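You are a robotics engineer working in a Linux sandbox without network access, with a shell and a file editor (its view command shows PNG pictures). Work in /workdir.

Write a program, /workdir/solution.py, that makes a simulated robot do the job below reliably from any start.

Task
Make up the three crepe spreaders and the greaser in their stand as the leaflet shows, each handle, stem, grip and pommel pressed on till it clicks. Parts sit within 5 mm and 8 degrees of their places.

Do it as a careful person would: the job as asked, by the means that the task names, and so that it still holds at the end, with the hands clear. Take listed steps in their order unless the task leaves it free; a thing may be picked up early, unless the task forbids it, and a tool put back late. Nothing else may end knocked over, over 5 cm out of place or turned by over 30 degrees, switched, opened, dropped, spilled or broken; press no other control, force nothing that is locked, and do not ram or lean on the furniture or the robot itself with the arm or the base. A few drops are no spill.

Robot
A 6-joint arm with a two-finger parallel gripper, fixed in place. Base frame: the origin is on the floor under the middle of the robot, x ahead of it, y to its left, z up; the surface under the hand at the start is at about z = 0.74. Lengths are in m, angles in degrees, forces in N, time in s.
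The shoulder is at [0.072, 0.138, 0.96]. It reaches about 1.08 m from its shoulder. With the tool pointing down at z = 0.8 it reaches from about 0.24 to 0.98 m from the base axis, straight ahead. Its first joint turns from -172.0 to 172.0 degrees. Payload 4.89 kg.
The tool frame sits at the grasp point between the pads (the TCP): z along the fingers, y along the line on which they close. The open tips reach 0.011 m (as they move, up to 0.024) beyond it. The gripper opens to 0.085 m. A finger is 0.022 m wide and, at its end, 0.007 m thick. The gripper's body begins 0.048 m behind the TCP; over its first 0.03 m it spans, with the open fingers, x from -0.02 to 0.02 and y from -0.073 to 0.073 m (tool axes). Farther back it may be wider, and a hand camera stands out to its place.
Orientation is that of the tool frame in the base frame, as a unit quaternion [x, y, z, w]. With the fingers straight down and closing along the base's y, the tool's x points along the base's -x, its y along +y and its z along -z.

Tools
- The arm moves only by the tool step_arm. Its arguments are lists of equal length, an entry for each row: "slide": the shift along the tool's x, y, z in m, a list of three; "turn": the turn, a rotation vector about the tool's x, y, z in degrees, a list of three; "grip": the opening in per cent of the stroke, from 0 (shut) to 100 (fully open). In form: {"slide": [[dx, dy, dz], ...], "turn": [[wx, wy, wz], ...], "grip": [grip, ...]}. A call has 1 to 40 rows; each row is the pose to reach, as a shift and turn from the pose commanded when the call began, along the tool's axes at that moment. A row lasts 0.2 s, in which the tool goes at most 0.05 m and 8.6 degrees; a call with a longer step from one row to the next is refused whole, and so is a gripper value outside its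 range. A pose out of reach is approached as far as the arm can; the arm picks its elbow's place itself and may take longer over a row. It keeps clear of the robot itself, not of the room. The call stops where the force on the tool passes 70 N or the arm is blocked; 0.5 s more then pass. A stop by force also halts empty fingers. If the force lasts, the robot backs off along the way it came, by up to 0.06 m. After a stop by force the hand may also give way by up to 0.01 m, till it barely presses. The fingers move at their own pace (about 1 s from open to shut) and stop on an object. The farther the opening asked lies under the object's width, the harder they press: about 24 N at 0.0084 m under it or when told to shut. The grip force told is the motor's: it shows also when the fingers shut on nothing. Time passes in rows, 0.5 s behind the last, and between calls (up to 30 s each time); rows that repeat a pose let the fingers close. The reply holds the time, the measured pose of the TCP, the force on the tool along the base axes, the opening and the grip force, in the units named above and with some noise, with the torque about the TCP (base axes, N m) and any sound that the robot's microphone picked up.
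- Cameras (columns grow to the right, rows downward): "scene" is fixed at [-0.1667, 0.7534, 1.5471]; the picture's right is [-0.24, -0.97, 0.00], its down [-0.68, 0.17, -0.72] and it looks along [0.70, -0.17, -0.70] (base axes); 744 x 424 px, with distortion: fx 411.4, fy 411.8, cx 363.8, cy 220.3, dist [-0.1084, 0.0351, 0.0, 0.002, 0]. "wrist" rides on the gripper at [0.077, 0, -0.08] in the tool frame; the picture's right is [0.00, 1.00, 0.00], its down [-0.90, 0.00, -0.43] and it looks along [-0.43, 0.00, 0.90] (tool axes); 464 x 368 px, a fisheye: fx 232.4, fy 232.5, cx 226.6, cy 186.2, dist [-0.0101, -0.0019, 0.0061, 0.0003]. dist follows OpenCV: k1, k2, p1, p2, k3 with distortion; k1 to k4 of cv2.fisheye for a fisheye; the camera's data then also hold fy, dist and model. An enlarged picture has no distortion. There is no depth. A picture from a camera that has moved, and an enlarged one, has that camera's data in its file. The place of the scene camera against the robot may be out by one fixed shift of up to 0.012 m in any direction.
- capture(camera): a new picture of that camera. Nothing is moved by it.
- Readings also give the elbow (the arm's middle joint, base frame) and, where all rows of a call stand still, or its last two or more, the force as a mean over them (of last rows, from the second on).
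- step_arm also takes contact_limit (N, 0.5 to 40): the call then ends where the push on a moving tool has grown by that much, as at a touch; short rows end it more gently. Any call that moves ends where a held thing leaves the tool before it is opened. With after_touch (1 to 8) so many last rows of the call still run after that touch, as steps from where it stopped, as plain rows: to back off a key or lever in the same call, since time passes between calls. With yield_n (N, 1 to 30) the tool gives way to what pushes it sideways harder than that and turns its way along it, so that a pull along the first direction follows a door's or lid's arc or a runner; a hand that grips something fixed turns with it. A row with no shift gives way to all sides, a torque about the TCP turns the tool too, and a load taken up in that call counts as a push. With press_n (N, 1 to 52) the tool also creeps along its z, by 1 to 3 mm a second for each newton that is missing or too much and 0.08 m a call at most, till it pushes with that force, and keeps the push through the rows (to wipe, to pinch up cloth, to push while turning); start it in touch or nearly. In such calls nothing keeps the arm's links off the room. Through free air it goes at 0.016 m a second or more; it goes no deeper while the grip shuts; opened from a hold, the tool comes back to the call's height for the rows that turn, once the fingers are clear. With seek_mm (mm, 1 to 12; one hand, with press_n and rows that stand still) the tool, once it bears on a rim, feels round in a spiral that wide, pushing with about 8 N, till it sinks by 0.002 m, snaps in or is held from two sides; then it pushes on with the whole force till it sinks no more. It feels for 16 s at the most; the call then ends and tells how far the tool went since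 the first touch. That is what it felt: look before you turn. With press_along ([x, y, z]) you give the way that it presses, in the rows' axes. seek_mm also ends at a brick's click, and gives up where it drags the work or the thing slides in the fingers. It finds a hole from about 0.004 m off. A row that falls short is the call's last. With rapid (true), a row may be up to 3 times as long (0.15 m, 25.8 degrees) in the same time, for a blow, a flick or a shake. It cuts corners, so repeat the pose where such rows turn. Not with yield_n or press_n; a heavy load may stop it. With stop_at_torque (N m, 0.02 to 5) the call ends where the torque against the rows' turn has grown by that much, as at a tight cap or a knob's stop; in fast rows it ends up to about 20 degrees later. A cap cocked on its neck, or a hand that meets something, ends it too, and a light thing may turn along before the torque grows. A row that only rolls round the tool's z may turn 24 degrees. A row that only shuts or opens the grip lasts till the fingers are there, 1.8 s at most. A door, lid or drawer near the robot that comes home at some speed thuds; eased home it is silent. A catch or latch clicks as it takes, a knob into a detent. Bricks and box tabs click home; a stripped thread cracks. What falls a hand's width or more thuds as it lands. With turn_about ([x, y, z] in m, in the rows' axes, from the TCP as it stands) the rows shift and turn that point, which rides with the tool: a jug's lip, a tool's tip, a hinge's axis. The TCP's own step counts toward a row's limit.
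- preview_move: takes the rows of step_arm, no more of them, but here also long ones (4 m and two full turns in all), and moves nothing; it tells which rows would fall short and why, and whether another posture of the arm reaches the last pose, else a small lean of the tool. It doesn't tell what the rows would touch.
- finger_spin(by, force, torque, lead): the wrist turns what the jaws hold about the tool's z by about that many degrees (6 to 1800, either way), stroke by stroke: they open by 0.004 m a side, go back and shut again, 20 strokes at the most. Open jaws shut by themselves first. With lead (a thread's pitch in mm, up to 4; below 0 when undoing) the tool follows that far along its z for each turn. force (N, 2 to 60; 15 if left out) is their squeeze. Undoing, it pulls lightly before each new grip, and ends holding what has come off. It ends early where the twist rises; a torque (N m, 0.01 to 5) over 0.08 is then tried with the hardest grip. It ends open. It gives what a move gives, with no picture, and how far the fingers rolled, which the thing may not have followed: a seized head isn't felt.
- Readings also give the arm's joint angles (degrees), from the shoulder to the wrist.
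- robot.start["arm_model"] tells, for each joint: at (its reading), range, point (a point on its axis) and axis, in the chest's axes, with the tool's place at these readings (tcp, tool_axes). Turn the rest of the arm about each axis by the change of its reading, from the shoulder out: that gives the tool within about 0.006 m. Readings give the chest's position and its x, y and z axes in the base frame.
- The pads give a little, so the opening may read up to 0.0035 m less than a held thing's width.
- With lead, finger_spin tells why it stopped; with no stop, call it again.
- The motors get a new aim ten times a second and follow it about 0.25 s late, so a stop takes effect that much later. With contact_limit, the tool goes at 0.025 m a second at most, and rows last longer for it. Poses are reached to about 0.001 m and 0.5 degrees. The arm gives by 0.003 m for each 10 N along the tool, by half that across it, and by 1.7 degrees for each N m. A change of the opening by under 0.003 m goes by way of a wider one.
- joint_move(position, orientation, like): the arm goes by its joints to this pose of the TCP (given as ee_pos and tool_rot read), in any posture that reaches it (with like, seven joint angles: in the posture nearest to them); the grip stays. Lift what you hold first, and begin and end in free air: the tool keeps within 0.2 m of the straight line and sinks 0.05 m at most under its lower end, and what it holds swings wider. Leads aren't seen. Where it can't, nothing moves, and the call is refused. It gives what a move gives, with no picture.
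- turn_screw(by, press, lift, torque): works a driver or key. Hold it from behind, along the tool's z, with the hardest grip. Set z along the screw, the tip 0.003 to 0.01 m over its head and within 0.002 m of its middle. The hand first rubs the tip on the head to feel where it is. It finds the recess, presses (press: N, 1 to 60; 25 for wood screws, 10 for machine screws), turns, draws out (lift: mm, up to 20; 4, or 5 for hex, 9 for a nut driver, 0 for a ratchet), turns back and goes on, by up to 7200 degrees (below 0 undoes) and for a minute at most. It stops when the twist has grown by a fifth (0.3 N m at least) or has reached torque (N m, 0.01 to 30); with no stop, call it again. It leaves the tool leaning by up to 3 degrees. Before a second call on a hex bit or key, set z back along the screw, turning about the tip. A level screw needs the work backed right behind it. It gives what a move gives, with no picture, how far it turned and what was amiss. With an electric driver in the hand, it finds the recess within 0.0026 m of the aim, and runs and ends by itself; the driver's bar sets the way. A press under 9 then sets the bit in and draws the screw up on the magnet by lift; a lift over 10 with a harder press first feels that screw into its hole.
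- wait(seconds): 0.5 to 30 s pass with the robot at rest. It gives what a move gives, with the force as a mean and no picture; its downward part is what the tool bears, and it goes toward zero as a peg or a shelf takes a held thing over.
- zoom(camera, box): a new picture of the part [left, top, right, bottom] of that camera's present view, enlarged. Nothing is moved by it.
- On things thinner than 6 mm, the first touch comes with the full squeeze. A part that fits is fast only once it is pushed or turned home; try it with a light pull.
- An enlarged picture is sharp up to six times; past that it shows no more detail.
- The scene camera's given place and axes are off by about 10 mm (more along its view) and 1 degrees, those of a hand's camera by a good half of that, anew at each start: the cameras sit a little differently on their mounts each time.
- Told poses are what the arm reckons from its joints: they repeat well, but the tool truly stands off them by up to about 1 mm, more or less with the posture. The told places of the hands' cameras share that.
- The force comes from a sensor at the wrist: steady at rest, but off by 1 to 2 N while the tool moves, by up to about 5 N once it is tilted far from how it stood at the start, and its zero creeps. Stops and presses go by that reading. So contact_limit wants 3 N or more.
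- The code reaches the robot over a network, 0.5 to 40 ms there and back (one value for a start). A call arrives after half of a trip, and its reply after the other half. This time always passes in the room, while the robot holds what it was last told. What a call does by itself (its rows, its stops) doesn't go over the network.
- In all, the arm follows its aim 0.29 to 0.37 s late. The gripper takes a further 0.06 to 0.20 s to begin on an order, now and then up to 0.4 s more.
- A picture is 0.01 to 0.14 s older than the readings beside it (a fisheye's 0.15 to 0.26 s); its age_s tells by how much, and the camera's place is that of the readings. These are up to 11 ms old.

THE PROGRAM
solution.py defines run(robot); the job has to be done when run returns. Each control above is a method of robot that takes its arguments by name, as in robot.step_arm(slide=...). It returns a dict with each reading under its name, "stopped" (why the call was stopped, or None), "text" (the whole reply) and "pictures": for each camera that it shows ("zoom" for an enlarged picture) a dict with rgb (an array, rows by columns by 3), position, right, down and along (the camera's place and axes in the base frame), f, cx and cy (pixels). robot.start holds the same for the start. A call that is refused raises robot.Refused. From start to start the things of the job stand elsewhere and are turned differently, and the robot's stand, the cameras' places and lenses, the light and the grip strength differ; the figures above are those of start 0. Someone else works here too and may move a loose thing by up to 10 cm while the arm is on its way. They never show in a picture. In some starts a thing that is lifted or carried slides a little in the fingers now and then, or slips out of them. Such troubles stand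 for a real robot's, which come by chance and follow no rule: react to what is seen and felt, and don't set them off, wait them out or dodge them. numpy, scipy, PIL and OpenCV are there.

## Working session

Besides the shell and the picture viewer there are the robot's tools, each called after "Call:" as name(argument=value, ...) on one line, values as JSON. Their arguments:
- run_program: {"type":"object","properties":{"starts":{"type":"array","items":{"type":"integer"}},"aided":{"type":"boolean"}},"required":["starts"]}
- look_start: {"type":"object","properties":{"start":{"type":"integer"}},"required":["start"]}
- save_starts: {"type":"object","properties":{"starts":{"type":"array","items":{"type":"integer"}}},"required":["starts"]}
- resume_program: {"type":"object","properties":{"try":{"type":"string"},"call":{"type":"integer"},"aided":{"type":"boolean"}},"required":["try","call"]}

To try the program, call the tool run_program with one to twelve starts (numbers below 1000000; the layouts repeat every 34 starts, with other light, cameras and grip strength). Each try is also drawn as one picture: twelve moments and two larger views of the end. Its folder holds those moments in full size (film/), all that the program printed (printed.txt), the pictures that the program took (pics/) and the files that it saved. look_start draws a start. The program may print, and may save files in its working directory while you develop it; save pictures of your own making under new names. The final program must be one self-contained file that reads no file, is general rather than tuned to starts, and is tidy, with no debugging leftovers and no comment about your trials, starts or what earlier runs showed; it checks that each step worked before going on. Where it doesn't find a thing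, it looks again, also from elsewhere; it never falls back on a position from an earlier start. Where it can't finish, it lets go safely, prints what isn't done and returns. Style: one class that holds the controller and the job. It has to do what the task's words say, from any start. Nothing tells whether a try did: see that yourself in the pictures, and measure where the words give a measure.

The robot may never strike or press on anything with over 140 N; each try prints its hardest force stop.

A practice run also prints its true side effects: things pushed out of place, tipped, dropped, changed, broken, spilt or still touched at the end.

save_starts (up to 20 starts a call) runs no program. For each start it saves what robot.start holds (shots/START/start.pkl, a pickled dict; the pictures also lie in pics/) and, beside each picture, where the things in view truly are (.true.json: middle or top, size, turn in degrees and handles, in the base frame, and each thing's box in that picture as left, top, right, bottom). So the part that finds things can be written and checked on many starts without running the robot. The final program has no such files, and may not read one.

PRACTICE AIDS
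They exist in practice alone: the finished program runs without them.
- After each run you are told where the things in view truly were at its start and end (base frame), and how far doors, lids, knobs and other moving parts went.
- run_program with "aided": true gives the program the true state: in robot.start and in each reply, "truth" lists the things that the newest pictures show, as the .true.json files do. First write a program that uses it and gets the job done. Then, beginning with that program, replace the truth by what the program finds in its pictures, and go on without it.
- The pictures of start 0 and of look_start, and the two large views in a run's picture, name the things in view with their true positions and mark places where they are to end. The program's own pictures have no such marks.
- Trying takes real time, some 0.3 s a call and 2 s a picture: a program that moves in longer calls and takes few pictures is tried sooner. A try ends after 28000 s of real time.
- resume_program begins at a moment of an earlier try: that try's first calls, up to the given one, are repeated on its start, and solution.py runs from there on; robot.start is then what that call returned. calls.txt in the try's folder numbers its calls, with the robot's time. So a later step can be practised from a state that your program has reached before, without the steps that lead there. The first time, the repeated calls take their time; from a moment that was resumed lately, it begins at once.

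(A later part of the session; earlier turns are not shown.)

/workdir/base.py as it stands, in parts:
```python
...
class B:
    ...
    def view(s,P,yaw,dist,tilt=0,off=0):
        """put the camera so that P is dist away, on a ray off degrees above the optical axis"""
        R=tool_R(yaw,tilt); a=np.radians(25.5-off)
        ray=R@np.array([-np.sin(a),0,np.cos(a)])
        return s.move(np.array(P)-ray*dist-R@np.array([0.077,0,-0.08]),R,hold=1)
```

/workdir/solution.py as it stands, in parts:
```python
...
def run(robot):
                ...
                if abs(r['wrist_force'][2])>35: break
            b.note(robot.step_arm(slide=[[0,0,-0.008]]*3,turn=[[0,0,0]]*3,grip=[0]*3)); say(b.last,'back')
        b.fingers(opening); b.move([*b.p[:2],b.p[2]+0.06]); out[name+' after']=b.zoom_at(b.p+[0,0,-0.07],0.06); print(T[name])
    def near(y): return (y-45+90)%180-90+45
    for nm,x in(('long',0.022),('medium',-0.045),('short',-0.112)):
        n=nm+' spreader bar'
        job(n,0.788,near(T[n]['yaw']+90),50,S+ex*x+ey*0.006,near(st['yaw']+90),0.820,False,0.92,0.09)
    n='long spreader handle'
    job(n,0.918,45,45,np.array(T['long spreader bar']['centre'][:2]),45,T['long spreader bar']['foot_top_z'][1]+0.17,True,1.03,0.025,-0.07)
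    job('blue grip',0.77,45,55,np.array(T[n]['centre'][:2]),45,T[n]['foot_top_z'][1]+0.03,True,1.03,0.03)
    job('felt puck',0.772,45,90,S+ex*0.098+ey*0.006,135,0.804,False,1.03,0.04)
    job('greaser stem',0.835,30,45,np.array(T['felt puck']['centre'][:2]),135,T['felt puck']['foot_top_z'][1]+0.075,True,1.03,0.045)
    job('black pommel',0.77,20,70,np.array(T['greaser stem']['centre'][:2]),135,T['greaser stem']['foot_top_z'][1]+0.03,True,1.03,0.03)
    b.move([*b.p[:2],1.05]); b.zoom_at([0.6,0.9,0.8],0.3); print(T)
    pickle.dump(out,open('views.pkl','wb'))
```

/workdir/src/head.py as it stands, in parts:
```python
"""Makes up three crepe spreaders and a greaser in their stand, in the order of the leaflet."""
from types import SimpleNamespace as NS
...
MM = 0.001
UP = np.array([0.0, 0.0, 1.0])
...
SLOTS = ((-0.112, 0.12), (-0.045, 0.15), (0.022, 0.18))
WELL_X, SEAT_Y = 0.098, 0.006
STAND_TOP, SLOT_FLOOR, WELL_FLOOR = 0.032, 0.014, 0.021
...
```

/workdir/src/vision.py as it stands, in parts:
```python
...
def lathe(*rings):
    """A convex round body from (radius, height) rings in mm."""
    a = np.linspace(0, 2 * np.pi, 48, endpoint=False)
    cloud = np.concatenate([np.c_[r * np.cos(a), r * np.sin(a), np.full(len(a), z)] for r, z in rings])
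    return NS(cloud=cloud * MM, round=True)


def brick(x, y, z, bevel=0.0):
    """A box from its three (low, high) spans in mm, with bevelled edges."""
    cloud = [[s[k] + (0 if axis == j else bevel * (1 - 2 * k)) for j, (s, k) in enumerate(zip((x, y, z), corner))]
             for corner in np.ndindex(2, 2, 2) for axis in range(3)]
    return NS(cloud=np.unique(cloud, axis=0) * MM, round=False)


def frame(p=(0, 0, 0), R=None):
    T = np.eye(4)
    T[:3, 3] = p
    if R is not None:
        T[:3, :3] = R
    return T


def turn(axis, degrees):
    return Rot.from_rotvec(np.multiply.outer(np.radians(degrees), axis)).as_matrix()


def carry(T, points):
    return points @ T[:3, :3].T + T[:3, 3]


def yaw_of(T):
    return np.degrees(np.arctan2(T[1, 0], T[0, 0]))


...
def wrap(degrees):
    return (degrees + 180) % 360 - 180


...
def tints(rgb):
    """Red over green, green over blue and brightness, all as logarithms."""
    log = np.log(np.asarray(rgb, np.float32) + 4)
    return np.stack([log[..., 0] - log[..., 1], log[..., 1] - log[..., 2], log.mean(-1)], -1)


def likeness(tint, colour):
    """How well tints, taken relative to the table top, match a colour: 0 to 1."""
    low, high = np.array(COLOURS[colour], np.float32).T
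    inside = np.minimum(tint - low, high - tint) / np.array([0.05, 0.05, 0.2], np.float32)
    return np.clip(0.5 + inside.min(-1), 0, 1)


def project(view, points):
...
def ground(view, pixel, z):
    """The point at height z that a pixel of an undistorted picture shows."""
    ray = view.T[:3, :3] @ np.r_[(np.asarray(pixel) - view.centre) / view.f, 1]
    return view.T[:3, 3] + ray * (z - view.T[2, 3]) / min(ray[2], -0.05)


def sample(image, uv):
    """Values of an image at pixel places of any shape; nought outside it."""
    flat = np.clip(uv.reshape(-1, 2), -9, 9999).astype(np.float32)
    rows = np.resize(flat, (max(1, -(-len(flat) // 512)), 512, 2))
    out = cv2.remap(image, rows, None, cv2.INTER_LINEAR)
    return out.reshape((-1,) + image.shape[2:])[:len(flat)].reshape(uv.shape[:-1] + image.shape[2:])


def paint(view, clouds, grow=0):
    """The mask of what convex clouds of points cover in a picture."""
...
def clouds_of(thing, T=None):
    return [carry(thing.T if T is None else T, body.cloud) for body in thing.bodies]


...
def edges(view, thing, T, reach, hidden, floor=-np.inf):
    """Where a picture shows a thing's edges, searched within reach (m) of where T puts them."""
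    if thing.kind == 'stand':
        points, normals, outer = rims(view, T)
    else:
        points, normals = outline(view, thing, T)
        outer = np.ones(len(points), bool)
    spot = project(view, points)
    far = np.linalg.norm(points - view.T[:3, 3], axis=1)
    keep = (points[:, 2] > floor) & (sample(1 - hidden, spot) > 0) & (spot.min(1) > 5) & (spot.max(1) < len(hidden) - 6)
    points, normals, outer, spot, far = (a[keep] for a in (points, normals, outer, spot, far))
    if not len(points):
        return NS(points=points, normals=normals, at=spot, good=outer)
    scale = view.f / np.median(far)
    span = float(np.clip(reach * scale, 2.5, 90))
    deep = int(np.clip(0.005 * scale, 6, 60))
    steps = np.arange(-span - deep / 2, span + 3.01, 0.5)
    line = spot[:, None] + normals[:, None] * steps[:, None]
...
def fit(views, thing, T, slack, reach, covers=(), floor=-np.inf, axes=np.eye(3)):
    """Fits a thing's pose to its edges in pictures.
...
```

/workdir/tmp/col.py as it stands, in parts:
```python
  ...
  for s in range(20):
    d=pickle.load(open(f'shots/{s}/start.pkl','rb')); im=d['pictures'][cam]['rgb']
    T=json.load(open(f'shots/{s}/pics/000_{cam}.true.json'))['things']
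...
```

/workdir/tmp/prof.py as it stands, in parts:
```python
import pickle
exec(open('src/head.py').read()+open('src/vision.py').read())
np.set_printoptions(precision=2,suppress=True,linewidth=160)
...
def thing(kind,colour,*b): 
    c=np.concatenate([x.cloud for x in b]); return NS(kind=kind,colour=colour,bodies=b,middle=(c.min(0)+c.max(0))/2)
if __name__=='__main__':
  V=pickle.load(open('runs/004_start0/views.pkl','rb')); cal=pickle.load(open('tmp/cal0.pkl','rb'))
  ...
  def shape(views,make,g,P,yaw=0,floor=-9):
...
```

View /workdir/tmp/a.png

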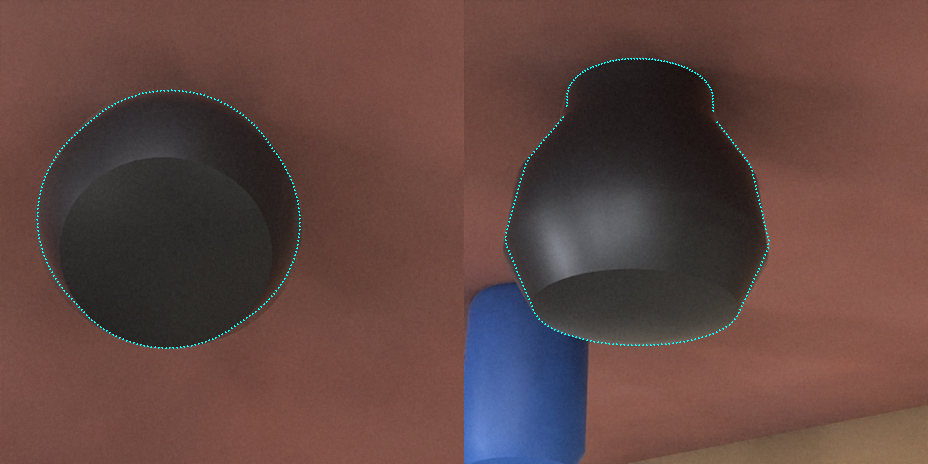

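```bash
cd /workdir; cat > src/things.py <<'E'
# ---------------------------------------------------------------- the things of the job

def new_thing(name, kind, colour, bodies, **more):
    cloud = np.concatenate([body.cloud for body in bodies])
    return NS(name=name, kind=kind, colour=colour, bodies=bodies, middle=(cloud.min(0) + cloud.max(0)) / 2,
              height=cloud[:, 2].max(), T=None, **more)


def new_part(name, kind, colour, bodies, base, seat, depth, width, holds):
    """A part that goes depth into or over its base, to the pose seat in the base's frame.

    It is gripped across its width, at one of the heights in holds.
    """
    return new_thing(name, kind, colour, bodies, base=base, seat=seat, depth=depth, width=width, holds=holds,
                     clicks=kind not in ('bar', 'puck'), home=False, racked=False)


def new_fixtures():
    stand = new_thing('stand', 'stand', 'stand', [brick((-150, 150), (-110, 110), (0, 32))])
    rack = new_thing('rack', 'rack', 'rack', [brick((-120, 120), (-32, 32), (0, 36))])
    card = NS(cloud=np.array([[x, y, z] for x in (-210, 210) for y, z in ((-96.5, 0), (37.5, 265))]) * MM, round=False)
    return stand, rack, new_thing('leaflet', 'leaflet', 'pale', [card])


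def new_steps(stand):
    """The parts of each step of the leaflet."""
    bars, handles, grips = [], [], []
    for (x, length), size, colour, tall in zip(SLOTS, ('short', 'medium', 'long'), ('red', 'green', 'blue'),
                                               (124, 149, 174)):
        half = length / 2 / MM
        bars.append(new_part(f'{size} bar', 'bar', 'wood', [brick((-half, half), (-9, 9), (0, 40), 1.1)], stand,
                             frame([x, SEAT_Y, SLOT_FLOOR], turn(UP, 90)), 0.018, 0.018, [0.036]))
        dowel = [lathe((5.5, 14), (6.5, 15), (6.5, tall - 1.2), (5.3, tall)), lathe((3.8, 0), (4.8, 1), (4.8, 14))]
        handles.append(new_part(f'{size} handle', 'handle', 'wood', dowel, bars[-1], frame([0, 0, 0.026]), 0.014,
                                0.013, [(tall - 20) * MM, (tall - 12) * MM]))
        cap = [lathe((10.4, 0), (11.5, 2), (11.5, 29.7), (9.5, 33.5))]
        grips.append(new_part(f'{colour} grip', 'grip', colour, cap, handles[-1], frame([0, 0, (tall - 26) * MM]),
                              0.026, 0.023, [0.021, 0.025]))
    puck = new_part('felt puck', 'puck', 'pale', [lathe((26.3, 0), (27.5, 1.2), (27.5, 26.8), (26.3, 28))], stand,
                    frame([WELL_X, SEAT_Y, WELL_FLOOR]), 0.011, 0.055, [0.028, 0.022])
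    pin = [lathe((25.4, 16), (26, 16.6), (26, 18.5), (25.4, 19.1)), lathe((6, 19), (6, 73), (5, 74)),
           lathe((3.5, 0), (4.5, 1), (4.5, 16))]
    stem = new_part('greaser stem', 'stem', 'steel', pin, puck, frame([0, 0, 0.012]), 0.016, 0.012, [0.056])
    knob = [lathe((10.3, 5), (15.7, 13.5), (17, 23), (13, 32.3)), lathe((10, 0), (10.3, 5))]
    pommel = new_part('black pommel', 'pommel', 'black', knob, stem, frame([0, 0, 0.058]), 0.016, 0.033, [0.023])
    return [bars[::-1], handles[::-1], grips[::-1], [puck], [stem], [pommel]]


def solids_of(thing, T):
    """A thing as boxes with rounded upright edges: (pose, half sizes, radius)."""
    if thing.kind == 'leaflet':
        return [(T @ frame([0, -0.0295, 0.1325], turn([1, 0, 0], -26.8)), np.array([0.213, 0.003, 0.151]), 0.0),
                (T @ frame([0, 0.04, 0.09]), np.array([0.213, 0.06, 0.09]), 0.0)]
    solids = []
    for body in thing.bodies:
        low, high = body.cloud.min(0), body.cloud.max(0)
        half = (high - low) / 2
        solids.append((T @ frame((low + high) / 2), half * UP if body.round else half, half[0] * body.round))
    return solids


def gap_to(solids, centres, radii):
    """The least gap between each set of balls and the solids."""
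    gap = np.full(centres.shape[:-2], 1.0)
    for T, half, radius in solids:
        q = abs((centres - T[:3, 3]) @ T[:3, :3]) - half
        flat = np.hypot(np.maximum(q[..., 0], 0), np.maximum(q[..., 1], 0)) - radius
        gap = np.minimum(gap, (np.hypot(np.maximum(flat, 0), np.maximum(q[..., 2], 0)) - radii).min(-1))
    return gap


def balls_of(thing):
    """Balls (x, y, z, radius) that fill a part."""
    balls = []
    for T, half, radius in solids_of(thing, np.eye(4)):
        half = half + [radius, radius, 0]
        r = max(half.min(), 0.006)
        spans = [np.linspace(r - h, h - r, int(np.ceil((h - r) / r)) + 1) if h > r else [0] for h in half]
        spots = np.stack(np.meshgrid(*spans), -1).reshape(-1, 3)
        if radius:
            spots[:, :2] *= np.minimum(1, (radius - r) / (np.hypot(*spots[:, :2].T) + 1e-9)).clip(0)[:, None]
        balls.append(np.c_[carry(T, spots), np.full(len(spots), r)])
    return np.concatenate(balls)


# ---------------------------------------------------------------- the hand

def tip_reach(opening):
    """How far the finger tips stand beyond the tool's origin."""
    return 0.024 - 0.0572 + np.sqrt(0.0572 ** 2 - (opening / 2 - 0.0058) ** 2)


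def hand_balls(opening, tip):
    """Balls (x, y, z, radius) round the hand and its camera, in the tool frame; the radii include a margin."""
    y, knee, heel = opening / 2, 0.056 + opening * 0.085, -0.06 - opening * 0.2
    finger = [(0.009, y + 0.004, tip - 0.002, 0.004), (0.008, y + 0.009, tip - 0.007, 0.0055)]
    finger += [(0.005, y + 0.006, tip - k, 0.008) for k in (0.008, 0.018, 0.028)]
    finger += [(0.009, y + 0.009, tip - 0.047, 0.013), (0.005, y + 0.024, tip - 0.047, 0.014),
               (0.005, (y + 0.024 + knee) / 2, (tip - 0.047 + heel) / 2, 0.015), (0.005, knee, heel, 0.017),
               (0.007, y / 2 + 0.013, tip / 2 - 0.066, 0.018), (0.003, 0.045, -0.09, 0.022),
               (0.002, 0.013, -0.07, 0.024)]
    balls = [(sx * x, sy * y, z, r) for x, y, z, r in finger for sx in (-1, 1) for sy in (-1, 1)]
    balls += [(0.083, 0, -0.092, 0.029), (0.052, 0, -0.105, 0.02), (-0.042, 0, -0.094, 0.027), (-0.042, 0, -0.112, 0.027)]
    balls += [(0, 0, z, 0.048) for z in np.arange(-0.105, -0.28, -0.028)]
    return np.array(balls)


def hand_clouds(opening):
    """Convex pieces of the hand that hide things from its camera."""
    y, tip = opening / 2, tip_reach(opening)
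    pieces = [[(0.0112, y, tip), (0.0112, y + 0.012, tip), (0.0112, y, tip - 0.04), (0.0112, y + 0.014, tip - 0.04)],
              [(0.019, y + 0.001, tip - 0.04), (0.019, y + 0.032, tip - 0.036), (0.02, 0.075, -0.052),
               (0.02, 0.075, -0.09), (0.02, 0.006, -0.085)],
              [(0.021, 0, -0.046), (0.021, 0.03, -0.046), (0.036, 0, -0.085), (0.036, 0.045, -0.085)]]
    return [np.array([(sx * x, sy * y, z) for x, y, z in piece for sx in (-1, 1)]) for piece in pieces for sy in (-1, 1)]


def tool_axes(heading, tilt=0.0):
    """The tool's axes with its camera looking along heading and its fingers leaning that way by tilt."""
    return turn(UP, heading) @ turn([0, 1, 0], 180 - tilt)


E
cat > src/plan.py <<'E'
    # ------------------------------------------------------------ the arm

    def measure_arm(self):
        start = self.robot.start
        model = start['arm_model']
        points, side = np.array(model['point']), np.array(model['axis'][1])
        across = (points - points[0]) @ side
        flat = points - np.outer(across, side)
        return NS(pivot=points[0] + start['chest position'], upper=np.linalg.norm(flat[3] - flat[1]),
                  fore=np.linalg.norm(flat[4] - flat[3]), upper_side=across[1], fore_side=across[3],
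                  wrist_side=across[5], wrist=0.1, tool=np.linalg.norm(points[6] - model['tcp']) + 0.1,
                  roll=model['range'][6][1] - 6)

    def posture(self, p, z):
        """The arm's joints for tool places p and tool axes z; excess is how far they lie out of reach."""
        arm = self.arm
        wrist = p - arm.tool * z
        rel = wrist - arm.pivot
        pan = np.arctan2(rel[:, 1], rel[:, 0]) - np.arcsin(np.minimum(1, arm.wrist_side / np.hypot(*rel[:, :2].T)))
        out = np.stack([np.cos(pan), np.sin(pan), 0 * pan], 1)
        side = np.cross(UP, out)
        fore_axis = np.cross(z, side)
        swing = np.linalg.norm(fore_axis, axis=1)
        fore_axis /= swing[:, None] + 1e-9
        knuckle = wrist - arm.wrist * fore_axis
        r, h = ((knuckle - arm.pivot) * out).sum(1), knuckle[:, 2] - arm.pivot[2]
        longest = (arm.upper + arm.fore) * np.cos(np.radians(LEAST_BEND / 2))
        bend = np.arccos(np.clip((r * r + h * h - arm.upper ** 2 - arm.fore ** 2) / (2 * arm.upper * arm.fore), -1, 1))
        lift = np.arctan2(r, h) - np.arctan2(arm.fore * np.sin(bend), arm.upper + arm.fore * np.cos(bend))
        elbow = arm.pivot + arm.upper * (np.sin(lift)[:, None] * out + np.cos(lift)[:, None] * UP)
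        return NS(out=out, side=side, fore_axis=fore_axis, wrist=wrist, knuckle=knuckle, elbow=elbow,
                  excess=r - np.sqrt(np.maximum(longest ** 2 - h * h, 0)), cramped=(r < 0.2) | (swing < 0.35))

    def roll_of(self, poses, joints):
        x, z = poses[:, :3, 0], poses[:, :3, 2]
        return np.degrees(np.arctan2((np.cross(x, joints.fore_axis) * z).sum(1), -(joints.fore_axis * x).sum(1)))

    def room(self, poses, balls, solids):
        """For each tool pose the gap that hand and arm leave to the table and the solids; -1 if out of reach."""
        arm = self.arm
        j = self.posture(poses[:, :3, 3], poses[:, :3, 2])
        ok = (j.excess < 0.0005) & ~j.cramped & (abs(self.roll_of(poses, j)) < arm.roll)
        hand = np.einsum('nij,kj->nki', poses[ok, :3, :3], balls[:, :3]) + poses[ok, None, :3, 3]
        wrist, knuckle, elbow, side, axis = (a[ok, None] for a in (j.wrist, j.knuckle, j.elbow, j.side, j.fore_axis))
        fore_end = knuckle + (arm.fore_side - arm.wrist_side) * side
        links = [(wrist, knuckle - 0.025 * axis, 5, 0.053), (knuckle, fore_end - 0.015 * side, 6, 0.053),
                 (fore_end, elbow + arm.fore_side * side, 12, 0.056), (elbow, elbow + 0.15 * side, 4, 0.075),
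                 (elbow + arm.upper_side * side, arm.pivot + arm.upper_side * side, 10, 0.066)]
        centres = np.concatenate([hand] + [a + (b - a) * np.linspace(0, 1, n)[:, None] for a, b, n, _ in links], 1)
        radii = np.concatenate([balls[:, 3]] + [np.full(n, r) for _, _, n, r in links])
        gap = np.full(len(poses), -1.0)
        gap[ok] = np.minimum(gap_to(solids, centres, radii), (centres[..., 2] - radii).min(-1) - self.table_z)
        return gap

    def solids(self, moved=None):
        """All that stands on the table, with the things in moved at other poses (None: gone)."""
        poses = [(thing, (moved or {}).get(thing.name, thing.T)) for thing in self.things if thing is not self.held]
        return self.walls + [solid for thing, T in poses if T is not None for solid in solids_of(thing, T)]

    # ------------------------------------------------------------ choosing grasps

    def seat_of(self, part):
        """Where a part belongs, once its base is in place."""
        base = part.base
        return (base.T if base is self.stand or base.home else self.seat_of(base)) @ part.seat

    def grasps(self, part):
        """Tool poses in the part's frame, with what each costs."""
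        deep = tip_reach(part.width) - PAD_DEPTH
        found = []
        for tilt in TILTS:
            for rank, height in enumerate(part.holds):
                for shift in (0, -0.02, 0.02) if part.kind == 'bar' else (0,):
                    G = frame([shift, 0, height], tool_axes(0, tilt)) @ frame([0, 0, -deep])
                    found.append((G, abs(tilt) / 12 + 0.3 * rank + abs(shift) * 40))
        return found

    def stances(self, part, T, G, solids, spins=None):
        """The best way to hold a part that stands at T with the grasp G, and what it costs (inf: none)."""
        if spins is None:
            spins = np.arange(0, 360, 180 if part.kind == 'bar' else 7.5)
        poses = np.stack([T @ frame(R=R) @ G for R in turn(UP, spins)])
        balls = hand_balls(part.width + FINGER_GAP, tip_reach(part.width))
        gap = self.room(poses, balls, solids)
        for rise in (part.depth + 0.005, self.hover_rise(part)):
            live = gap > -self.daring
            raised = frame(UP * rise) @ poses[live]
            gap[live] = np.minimum(gap[live], self.room(raised, balls, solids))
        live = gap > -self.daring
        if not live.any():
            return None, np.inf
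        poses, gap = poses[live], gap[live]
        wide = self.room(poses, balls[balls[:, 3] > 0.01], solids)
        joints = self.posture(poses[:, :3, 3], poses[:, :3, 2])
        cost = (np.maximum(0.015 - wide, 0) * 120 - np.minimum(gap, 0) * 1000
                + np.maximum(joints.excess + 0.012, 0) * 50 + abs(self.roll_of(poses, joints)) / 300)
        return poses[cost.argmin()], cost.min()

    def hover_rise(self, part):
        return 0.05

    def plan_move(self, part, goal, moved=None):
        """The cheapest grasp that serves both where the part is and at the goal, or None."""
        here = self.solids(moved)
        there = self.solids({**(moved or {}), part.name: goal})
        best = None
        for G, cost in sorted(self.grasps(part), key=lambda grasp: grasp[1]):
            if best and cost >= best.cost:
                break
            pick, pick_cost = self.stances(part, part.T, G, here)
            if pick is None:
                continue
            put, put_cost = self.stances(part, goal, G, there) if goal is not None else (pick, 0)
            if put is not None and (not best or cost + pick_cost + put_cost < best.cost):
                best = NS(G=G, pick=pick, put=put, cost=cost + pick_cost + put_cost)
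        return best

E
cat >> src/head.py <<'E'
LEAST_BEND = 12          # degrees that the elbow keeps from straight
PAD_DEPTH = 0.014        # from the finger tips to the point of the pads that holds a part
FINGER_GAP = 0.016       # how much wider than a part the fingers open
TILTS = (0, 8, -8, 16, -16, 24, -24, 32, -32, 39, -39, 45, -45, 51, -51, 57, -57, 63, -63)


E
cat > tmp/feas.py <<'E'
import pickle,json,time,sys
exec(open('src/head.py').read()+open('src/vision.py').read()+open('src/things.py').read()+'class J:\n'+open('src/plan.py').read())
def world(s):
    d=pickle.load(open(f'shots/{s}/start.pkl','rb')); T={t['name'].replace('spreader ',''):t for t in json.load(open(f'shots/{s}/pics/000_scene.true.json'))['things']}
    j=J(); j.robot=NS(start=d); j.arm=j.measure_arm(); j.table_z=0.74; j.walls=[]; j.held=None; j.daring=0
    j.stand,j.rack,j.leaflet=new_fixtures(); j.steps=new_steps(j.stand); j.parts=sum(j.steps,[]); j.things=[j.stand,j.rack,j.leaflet]+j.parts
    for th in j.things:
        if th.name in T:
            t=T[th.name]; th.T=frame([*t['centre'][:2],t['foot_top_z'][0]],turn(UP,t['yaw']+90*(th.kind=='bar')))
    h=j.steps[1][0].T; j.rack.T=h@frame([0.027,0,-0.008])
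    return j
def desc(j,P):
    z=P[:3,2]; jj=j.posture(P[None,:3,3],P[None,:3,2]); return f"r{j.roll_of(P[None],jj)[0]:.0f}"
if __name__=='__main__':
  for s in range(20):
    j=world(s); t0=time.time(); out=[]; early={}
    for k,step in enumerate(j.steps):
        for p in step:
            if k==1:
                for q in j.parts[6:]:
                    if np.hypot(*(q.T[:2,3]-[0.06,0]))>0.93: m=j.plan_move(q,None); early.setdefault(q.name,[]).append('-' if not m else f"{np.degrees(np.arcsin(m.G[0,2])):.0f}/{m.cost:.1f}")
            m=j.plan_move(p,j.seat_of(p))
            if not m:
                m2=j.plan_move(p,None); out.append(f'{p.name}: NONE (pick {m2 and round(m2.cost,1)})')
            elif m.cost>1.5: out.append(f"{p.name}: t{np.degrees(np.arcsin(m.G[0,2])):.0f} c{m.cost:.1f} {desc(j,m.pick)} {desc(j,m.put)}")
            p.T=j.seat_of(p); p.home=True
    print(s,f'{time.time()-t0:.1f}s',' | '.join(out),early)
E
python3 tmp/feas.py
```

```text
0 0.7s felt puck: NONE (pick 3.4) | greaser stem: t8 c2.0 r-0 r88 {'red grip': ['8/1.3', '8/1.3', '8/1.3'], 'felt puck': ['-32/4.8', '-32/3.5', '-32/3.5']}
1 0.4s blue grip: t24 c2.5 r-52 r-1 | greaser stem: t8 c1.9 r-1 r-46 {'blue grip': ['16/1.9', '24/2.4', '24/2.4']}
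2 0.3s  {}
3 0.8s green grip: t-39 c5.5 r164 r79 | felt puck: NONE (pick 1.6) {'green grip': ['-', '-39/5.2', '-39/5.2'], 'felt puck': ['24/2.4', '16/1.7', '16/1.6']}
4 0.6s felt puck: NONE (pick 2.3) | greaser stem: t16 c2.5 r3 r-30 {'felt puck': ['24/2.1', '24/2.2', '24/2.2'], 'greaser stem': ['16/2.1', '16/2.0', '16/2.0']}
5 0.4s greaser stem: t8 c2.1 r2 r103 {}
6 0.4s  {'black pommel': ['16/1.3', '16/1.3', '16/1.3']}
7 0.3s  {}
8 0.4s  {'red grip': ['16/1.6', '16/1.4', '16/1.4']}
9 0.3s  {}
10 0.3s  {}
11 0.3s  {'green grip': ['8/0.7', '8/0.7', '8/0.7']}
12 0.3s  {}
13 0.4s green grip: t24 c2.1 r-2 r1 {'green grip': ['24/4.2', '24/2.1', '24/2.1']}
14 0.3s  {}
15 0.4s red grip: t16 c1.7 r-33 r48 {'red grip': ['16/1.5', '16/1.5', '16/1.5']}
16 0.3s  {}
17 0.4s  {'red grip': ['8/0.7', '8/0.7', '8/0.7']}
18 0.3s greaser stem: t8 c1.9 r-3 r-39 {}
19 0.4s black pommel: t32 c2.7 r2 r9 {'black pommel': ['-', '32/3.6', '32/3.6']}
```

```bash
cd /workdir; python3 - <<'E'
import json,numpy as np
o=[]
for s in range(20):
    T={t['name']:t for t in json.load(open(f'shots/{s}/pics/000_scene.true.json'))['things']}
    if 'drilled block' in T:
        b=T['drilled block'];a=np.radians(b['yaw']);R=np.array([[np.cos(a),np.sin(a)],[-np.sin(a),np.cos(a)]])
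        o.append([R@(np.array(T[n]['centre'][:2])-b['centre'][:2]) for n in('medium spreader handle','long spreader handle','short spreader handle','greaser stem')])
print(np.mean(o,0)*1e3)
E
cat > src/detect.py <<'E'
# ---------------------------------------------------------------- finding things from scratch

def table_tint(rgb):
    """The tints of the table top, which fills more of the picture than anything else so red."""
    tint = tints(cv2.GaussianBlur(rgb, (0, 0), 1.2)).reshape(-1, 3)
    red = tint[(tint[:, 0] > 0.22) & (tint[:, 0] - tint[:, 1] > 0.17) & (tint[:, 2] > 3.4)]
    return np.median(red, 0) if len(red) > 0.03 * len(tint) else None


def colour_map(view, colour):
    if view.tint is None:
        view.tint = tints(cv2.GaussianBlur(view.rgb, (0, 0), 0.8)) - view.table
    return likeness(view.tint, colour)


def plan_of(view, image, centre, radius, cell, heights, unknown=0.0):
    """The ground plan round centre of what an image marks at all the given heights."""
    axis = np.arange(-int(radius / cell), int(radius / cell) + 1) * cell
    x, y = np.meshgrid(centre[0] + axis, centre[1] + axis)
    marked = np.where(view.hand > 0, np.float32(0), image - np.float32(unknown))
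    spots = [project(view, np.stack([x, y, np.full_like(x, z)], -1)) for z in heights]
    return np.min([sample(marked, uv) + np.float32(unknown) for uv in spots], 0)


def scan(plans, centre, cell, size, angles, score):
    """Slides and turns a pattern over ground plans; gives the best score, place and angle.

    score gets a function mean(plan, x0, x1, y0, y1) of boxes that lie within size of the pattern's middle.
    """
    half, pad = len(plans[0]) // 2, int(size / cell) + 2
    n = 2 * half + 1
    best = (-np.inf, None, None)
    for angle in angles:
        R = turn(UP, angle)[:2, :2]
        M = np.c_[R, half - R @ [half + pad, half + pad]]
        sums = [cv2.integral(cv2.warpAffine(plan, M, (n + 2 * pad,) * 2, flags=cv2.INTER_LINEAR | cv2.WARP_INVERSE_MAP),
                             sdepth=cv2.CV_32F) for plan in plans]

        def mean(k, *box):
            x0, x1, y0, y1 = (int(np.floor(v / cell + 1)) + pad for v in box)
            part = [sums[k][y:y + n, x:x + n] for y in (y0, y1) for x in (x0, x1)]
            return (part[0] - part[1] - part[2] + part[3]) / ((x1 - x0) * (y1 - y0))

        values = score(mean)
        row, column = np.unravel_index(values.argmax(), values.shape)
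        if values[row, column] > best[0]:
            best = (float(values[row, column]), centre[:2] + R @ [column - half, row - half] * cell, angle)
    return best


def ring(mean, k, x, y, width):
    """The means over the four strips that border a box with the half sizes x and y."""
    return (mean(k, x, x + width, -y, y), mean(k, -x - width, -x, -y, y),
            mean(k, -x, x, y, y + width), mean(k, -x, x, -y - width, -y))


def spot_stand(view, centre, radius, table_z):
    """Roughly where the stand is: a brown slab with table top round it."""
    plans = [plan_of(view, colour_map(view, colour), centre, radius, 0.01, [table_z + 0.016])
             for colour in ('stand', 'table')]
    value, place, angle = scan(plans, centre, 0.01, 0.22, range(0, 180, 10), lambda mean: (
        mean(0, -0.14, 0.14, -0.1, 0.1) + sum(ring(mean, 1, 0.17, 0.13, 0.03)) / 4))
    return frame([*place, table_z], turn(UP, angle)) if value > 1.1 else None


def match_stand(view, centre, radius, table_z, angles):
    """The stand's pose by the pattern of its dark slots."""
    top = [table_z + STAND_TOP]
    slab = plan_of(view, colour_map(view, 'stand'), centre, radius + 0.19, 0.003, top, 0.5)
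    shade = view.tint[..., 2]
    dark = np.clip(cv2.morphologyEx(shade, cv2.MORPH_BLACKHAT, np.ones((int(view.f / 9) | 1,) * 2)) * 2, 0, 1)
    plans = [slab, plan_of(view, dark, centre, radius + 0.19, 0.003, top)]

    def score(mean):
        total = mean(0, -0.145, 0.145, -0.105, 0.105) - sum(ring(mean, 0, 0.155, 0.115, 0.015)) / 8
        for x, length in SLOTS:
            span = SEAT_Y - length / 2, SEAT_Y + length / 2
            total = total + (mean(1, x - 0.009, x + 0.009, *span) - mean(1, x + 0.012, x + 0.03, *span) / 2
                             - mean(1, x - 0.03, x - 0.012, *span) / 2) / 3
        return total

    value, place, angle = scan(plans, centre, 0.003, 0.18, angles, score)
    return frame([*place, table_z], turn(UP, angle)) if value > 0.9 else None


def match_leaflet(view, centre, radius, table_z, facing):
    """The leaflet's pose by its lower edge, which faces the robot."""
    plans = [plan_of(view, colour_map(view, colour), centre, radius, 0.005, [table_z]) for colour in ('pale', 'table')]
    value, place, angle = scan(plans, centre, 0.005, 0.27, facing - 90 + np.arange(-60, 61, 3), lambda mean: (
        np.minimum(mean(0, -0.2, 0, 0.003, 0.018), mean(0, 0, 0.2, 0.003, 0.018)) - mean(0, -0.2, 0.2, -0.02, -0.004)
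        + (mean(1, 0.22, 0.26, -0.005, 0.012) + mean(1, -0.26, -0.22, -0.005, 0.012)) / 2))
    return frame([*place, table_z], turn(UP, angle)) @ frame([0, 0.0965, 0]) if value > 0.8 else None


def blobs(mask, least=12):
    count, labels, stats, middles = cv2.connectedComponentsWithStats(mask.astype(np.uint8))
    return [NS(middle=middles[k], area=stats[k, 4], mask=labels == k) for k in range(1, count) if stats[k, 4] >= least]


def match_boxes(view, image, half, height, table_z, turns=180, extra=None):
    """Poses at which an upright box of the half sizes fills a marked patch of the picture."""
    x, y = half
    found = []
    for blob in blobs(image * (1 - view.hand) > 0.5, 150):
        rows, columns = np.nonzero(blob.mask)
        corners = np.array([ground(view, (u, v), table_z + height / 2) for u in (columns.min(), columns.max())
                            for v in (rows.min(), rows.max())])[:, :2]
        centre, radius = (corners.min(0) + corners.max(0)) / 2, np.ptp(corners, axis=0).max() / 2
        if not x * 0.6 < radius < 0.5:
            continue
        plans = [plan_of(view, image, centre, radius + 0.03, 0.002, table_z + np.array([0.003, height - 0.003]), 0.5)]
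        if extra is not None:
            plans.append(plan_of(view, extra, centre, radius + 0.03, 0.002, [table_z + height]))

        def score(mean):
            around = ring(mean, 0, x + 0.004, y + 0.003, 0.008)
            total = (np.minimum(mean(0, -x, 0, -y, y), mean(0, 0, x, -y, y))
                     - np.maximum(around[0], around[1]) - (around[2] + around[3]) / 2)
            return total if extra is None else total * mean(1, RACK_STEM - 0.018, RACK_STEM + 0.018, -0.018, 0.018)

        value, place, angle = scan(plans, centre, 0.002, x + 0.02, np.arange(0, turns, 3), score)
        if value > 0.3:
            found.append(frame([*place, table_z], turn(UP, angle)))
    return found


def agreement(view, thing, T, covers=()):
    """How fully a thing's colour fills its outline, less how far it spills over; and how much of it shows."""
    clouds = clouds_of(thing, T)
    shape = paint(view, clouds)
    free = (view.hand | paint(view, covers, 1)) == 0
    whole = sum(cv2.contourArea(cv2.convexHull(project(view, cloud).astype(np.float32))) for cloud in clouds[:1])
    shown = min(1.0, (shape * free).sum() / (whole + 1))
    if shown < 0.05:
        return 0.0, 0.0
    like = colour_map(view, thing.colour)
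    wide = int(np.clip(np.sqrt(shape.sum()) / 6, 4, 20))
    border = (paint(view, clouds, wide) > paint(view, clouds, wide // 2)) & free
    return float(like[(shape > 0) & free].mean() - (like[border].mean() if border.any() else 0)), float(shown)


E
cat >> src/head.py <<'E'
RACK_HOLES, RACK_STEM = (-0.085, -0.027, 0.031), 0.094
E
cat > tmp/t_scene.py <<'E'
import pickle,json,time
exec(''.join(open(f'src/{n}.py').read() for n in('head','vision','things','detect')))
np.set_printoptions(precision=3,suppress=True,linewidth=160)
ims=[]
for s in range(20):
    d=pickle.load(open(f'shots/{s}/start.pkl','rb')); p=d['pictures']['scene']; T={t['name']:t for t in json.load(open(f'shots/{s}/pics/000_scene.true.json'))['things']}
    rgb=p['rgb'].astype(np.float32)
    v=NS(T=frame(p['position'],np.array([p['right'],p['down'],p['along']]).T),f=p['f'],centre=np.array([p['cx'],p['cy']]),dist=p['dist'],rgb=rgb,table=table_tint(rgb),hand=np.zeros(rgb.shape[:2],np.uint8),tint=None)
    t0=time.time()
    stand,rack,leaf=new_fixtures()
    S=spot_stand(v,np.array([0.06,0]),1.1,0.74)
    S2=match_stand(v,S[:3,3],0.04,0.74,np.r_[yaw_of(S)+np.arange(-12,13,3),yaw_of(S)+180+np.arange(-12,13,3)])
    L=match_leaflet(v,S[:3,3],0.65,0.74,np.degrees(np.arctan2(S[1,3],S[0,3]-0.06)))
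    r=fit([v],leaf,L,[0.02,0.02,0.005,0.5,0.5,5],0.02) if L is not None else None
    print(s,S[:2,3]-T['spreader stand']['centre'][:2],S2 is not None and (S2[:2,3]-T['spreader stand']['centre'][:2],round(wrap(yaw_of(S2)-T['spreader stand']['yaw']))),r and (r.T[:3,3],round(yaw_of(r.T)),round(r.share,2),agreement(v,leaf,r.T)),round(time.time()-t0,1))
    im=p['rgb'][...,::-1].copy()
    if r: cv2.polylines(im,[cv2.convexHull(project(v,clouds_of(leaf,r.T)[0]).astype(np.int32))],True,(255,0,0),2)
    ims.append(cv2.resize(im,None,fx=0.4,fy=0.4,interpolation=cv2.INTER_AREA))
cv2.imwrite('tmp/a.png',np.vstack([np.hstack(ims[i:i+5]) for i in range(0,20,5)]))
E
sed -i 's/(spot.max(1) < len(hidden) - 6)/(spot < np.subtract(hidden.shape[::-1], 6)).all(1)/' src/vision.py; python3 tmp/t_scene.py | sed 's/array//g'
```

```text
[[-90.19222901   0.23960752]
 [-31.64839575   0.19162021]
 [ 26.04491902  -0.11811804]
 [ 87.89758778  -0.31660686]]
0 [0.028 0.015] (([0.02, 0.02]), 1) (([0.659, 1.003, 0.741]), -44, 0.92, (0.4000662565231323, 1.0)) 0.3
1 [ 0.038 -0.   ] (([0.015, 0.001]), 0) (([0.599, 0.919, 0.754]), -55, 0.92, (0.5024029612541199, 1.0)) 0.2
2 [0.013 0.034] (([0.009, 0.021]), 1) (([0.473, 0.976, 0.746]), -47, 0.97, (0.2887724041938782, 1.0)) 0.2
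3 [ 0.007 -0.01 ] (([ 0.007, -0.001]), 1) (([0.693, 0.925, 0.742]), -42, 0.91, (0.42781397700309753, 1.0)) 0.2
4 [-0.021  0.009] (([-0.021,  0.005]), 0) (([0.624, 0.952, 0.749]), -50, 0.79, (0.34356439113616943, 1.0)) 0.2
5 [ 0.02  -0.019] (([ 0.013, -0.009]), 0) (([0.58 , 0.886, 0.747]), -49, 0.48, (0.25075167417526245, 1.0)) 0.2
6 [-0.003 -0.049] (([-0.015, -0.04 ]), 0) (([0.58 , 0.833, 0.744]), -47, 0.88, (0.42058295011520386, 1.0)) 0.2
7 [ 0.018 -0.022] (([ 0.017, -0.007]), 0) (([0.593, 0.834, 0.752]), -50, 0.91, (0.4698425829410553, 1.0)) 0.2
8 [ 0.015 -0.006] (([ 0.004, -0.   ]), 1) (([0.536, 0.852, 0.743]), -40, 0.95, (0.41076767444610596, 1.0)) 0.2
9 [-0.03   0.027] (([-0.022,  0.042]), 0) (([0.456, 0.938, 0.739]), -44, 0.66, (0.40071237087249756, 1.0)) 0.2
10 [0.056 0.011] (([0.05 , 0.017]), 0) (([0.678, 0.8  , 0.741]), 5, 0.29, (0.29601526260375977, 1.0)) 0.2
11 [0.017 0.009] (([0.014, 0.022]), 0) (([0.611, 0.861, 0.742]), -45, 0.95, (0.3846081495285034, 1.0)) 0.2
12 [ 0.022 -0.02 ] (([ 0.013, -0.008]), 1) (([0.569, 0.902, 0.74 ]), -48, 0.74, (0.4456123113632202, 1.0)) 0.2
13 [-0.002 -0.008] (([-0.01 , -0.002]), 2) (([0.591, 0.875, 0.744]), -43, 0.89, (0.4127562642097473, 1.0)) 0.2
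14 [-0.005  0.023] (([-0.001,  0.028]), 2) (([0.583, 0.857, 0.745]), -52, 0.8, (0.3383963704109192, 1.0)) 0.2
15 [ 0.007 -0.008] (([ 0.001, -0.009]), -1) (([0.635, 0.89 , 0.749]), -50, 0.87, (0.36441880464553833, 1.0)) 0.2
16 [-0.051  0.056] (([-0.061,  0.041]), 2) (([0.587, 0.864, 0.743]), -40, 0.53, (0.2222842574119568, 1.0)) 0.2
17 [-0.029 -0.061] (([-0.025, -0.036]), -1) (([ 1.185, -0.299,  0.754]), -138, 0.96, (0.42465537786483765, 1.0)) 0.2
18 [0.009 0.018] (([0.013, 0.018]), 4) (([0.623, 0.849, 0.742]), -46, 0.96, (0.2959226369857788, 1.0)) 0.2
19 [0.014 0.   ] (([-0.003,  0.001]), 1) (([0.552, 0.973, 0.738]), -43, 0.51, (0.24890387058258057, 1.0)) 0.2
```

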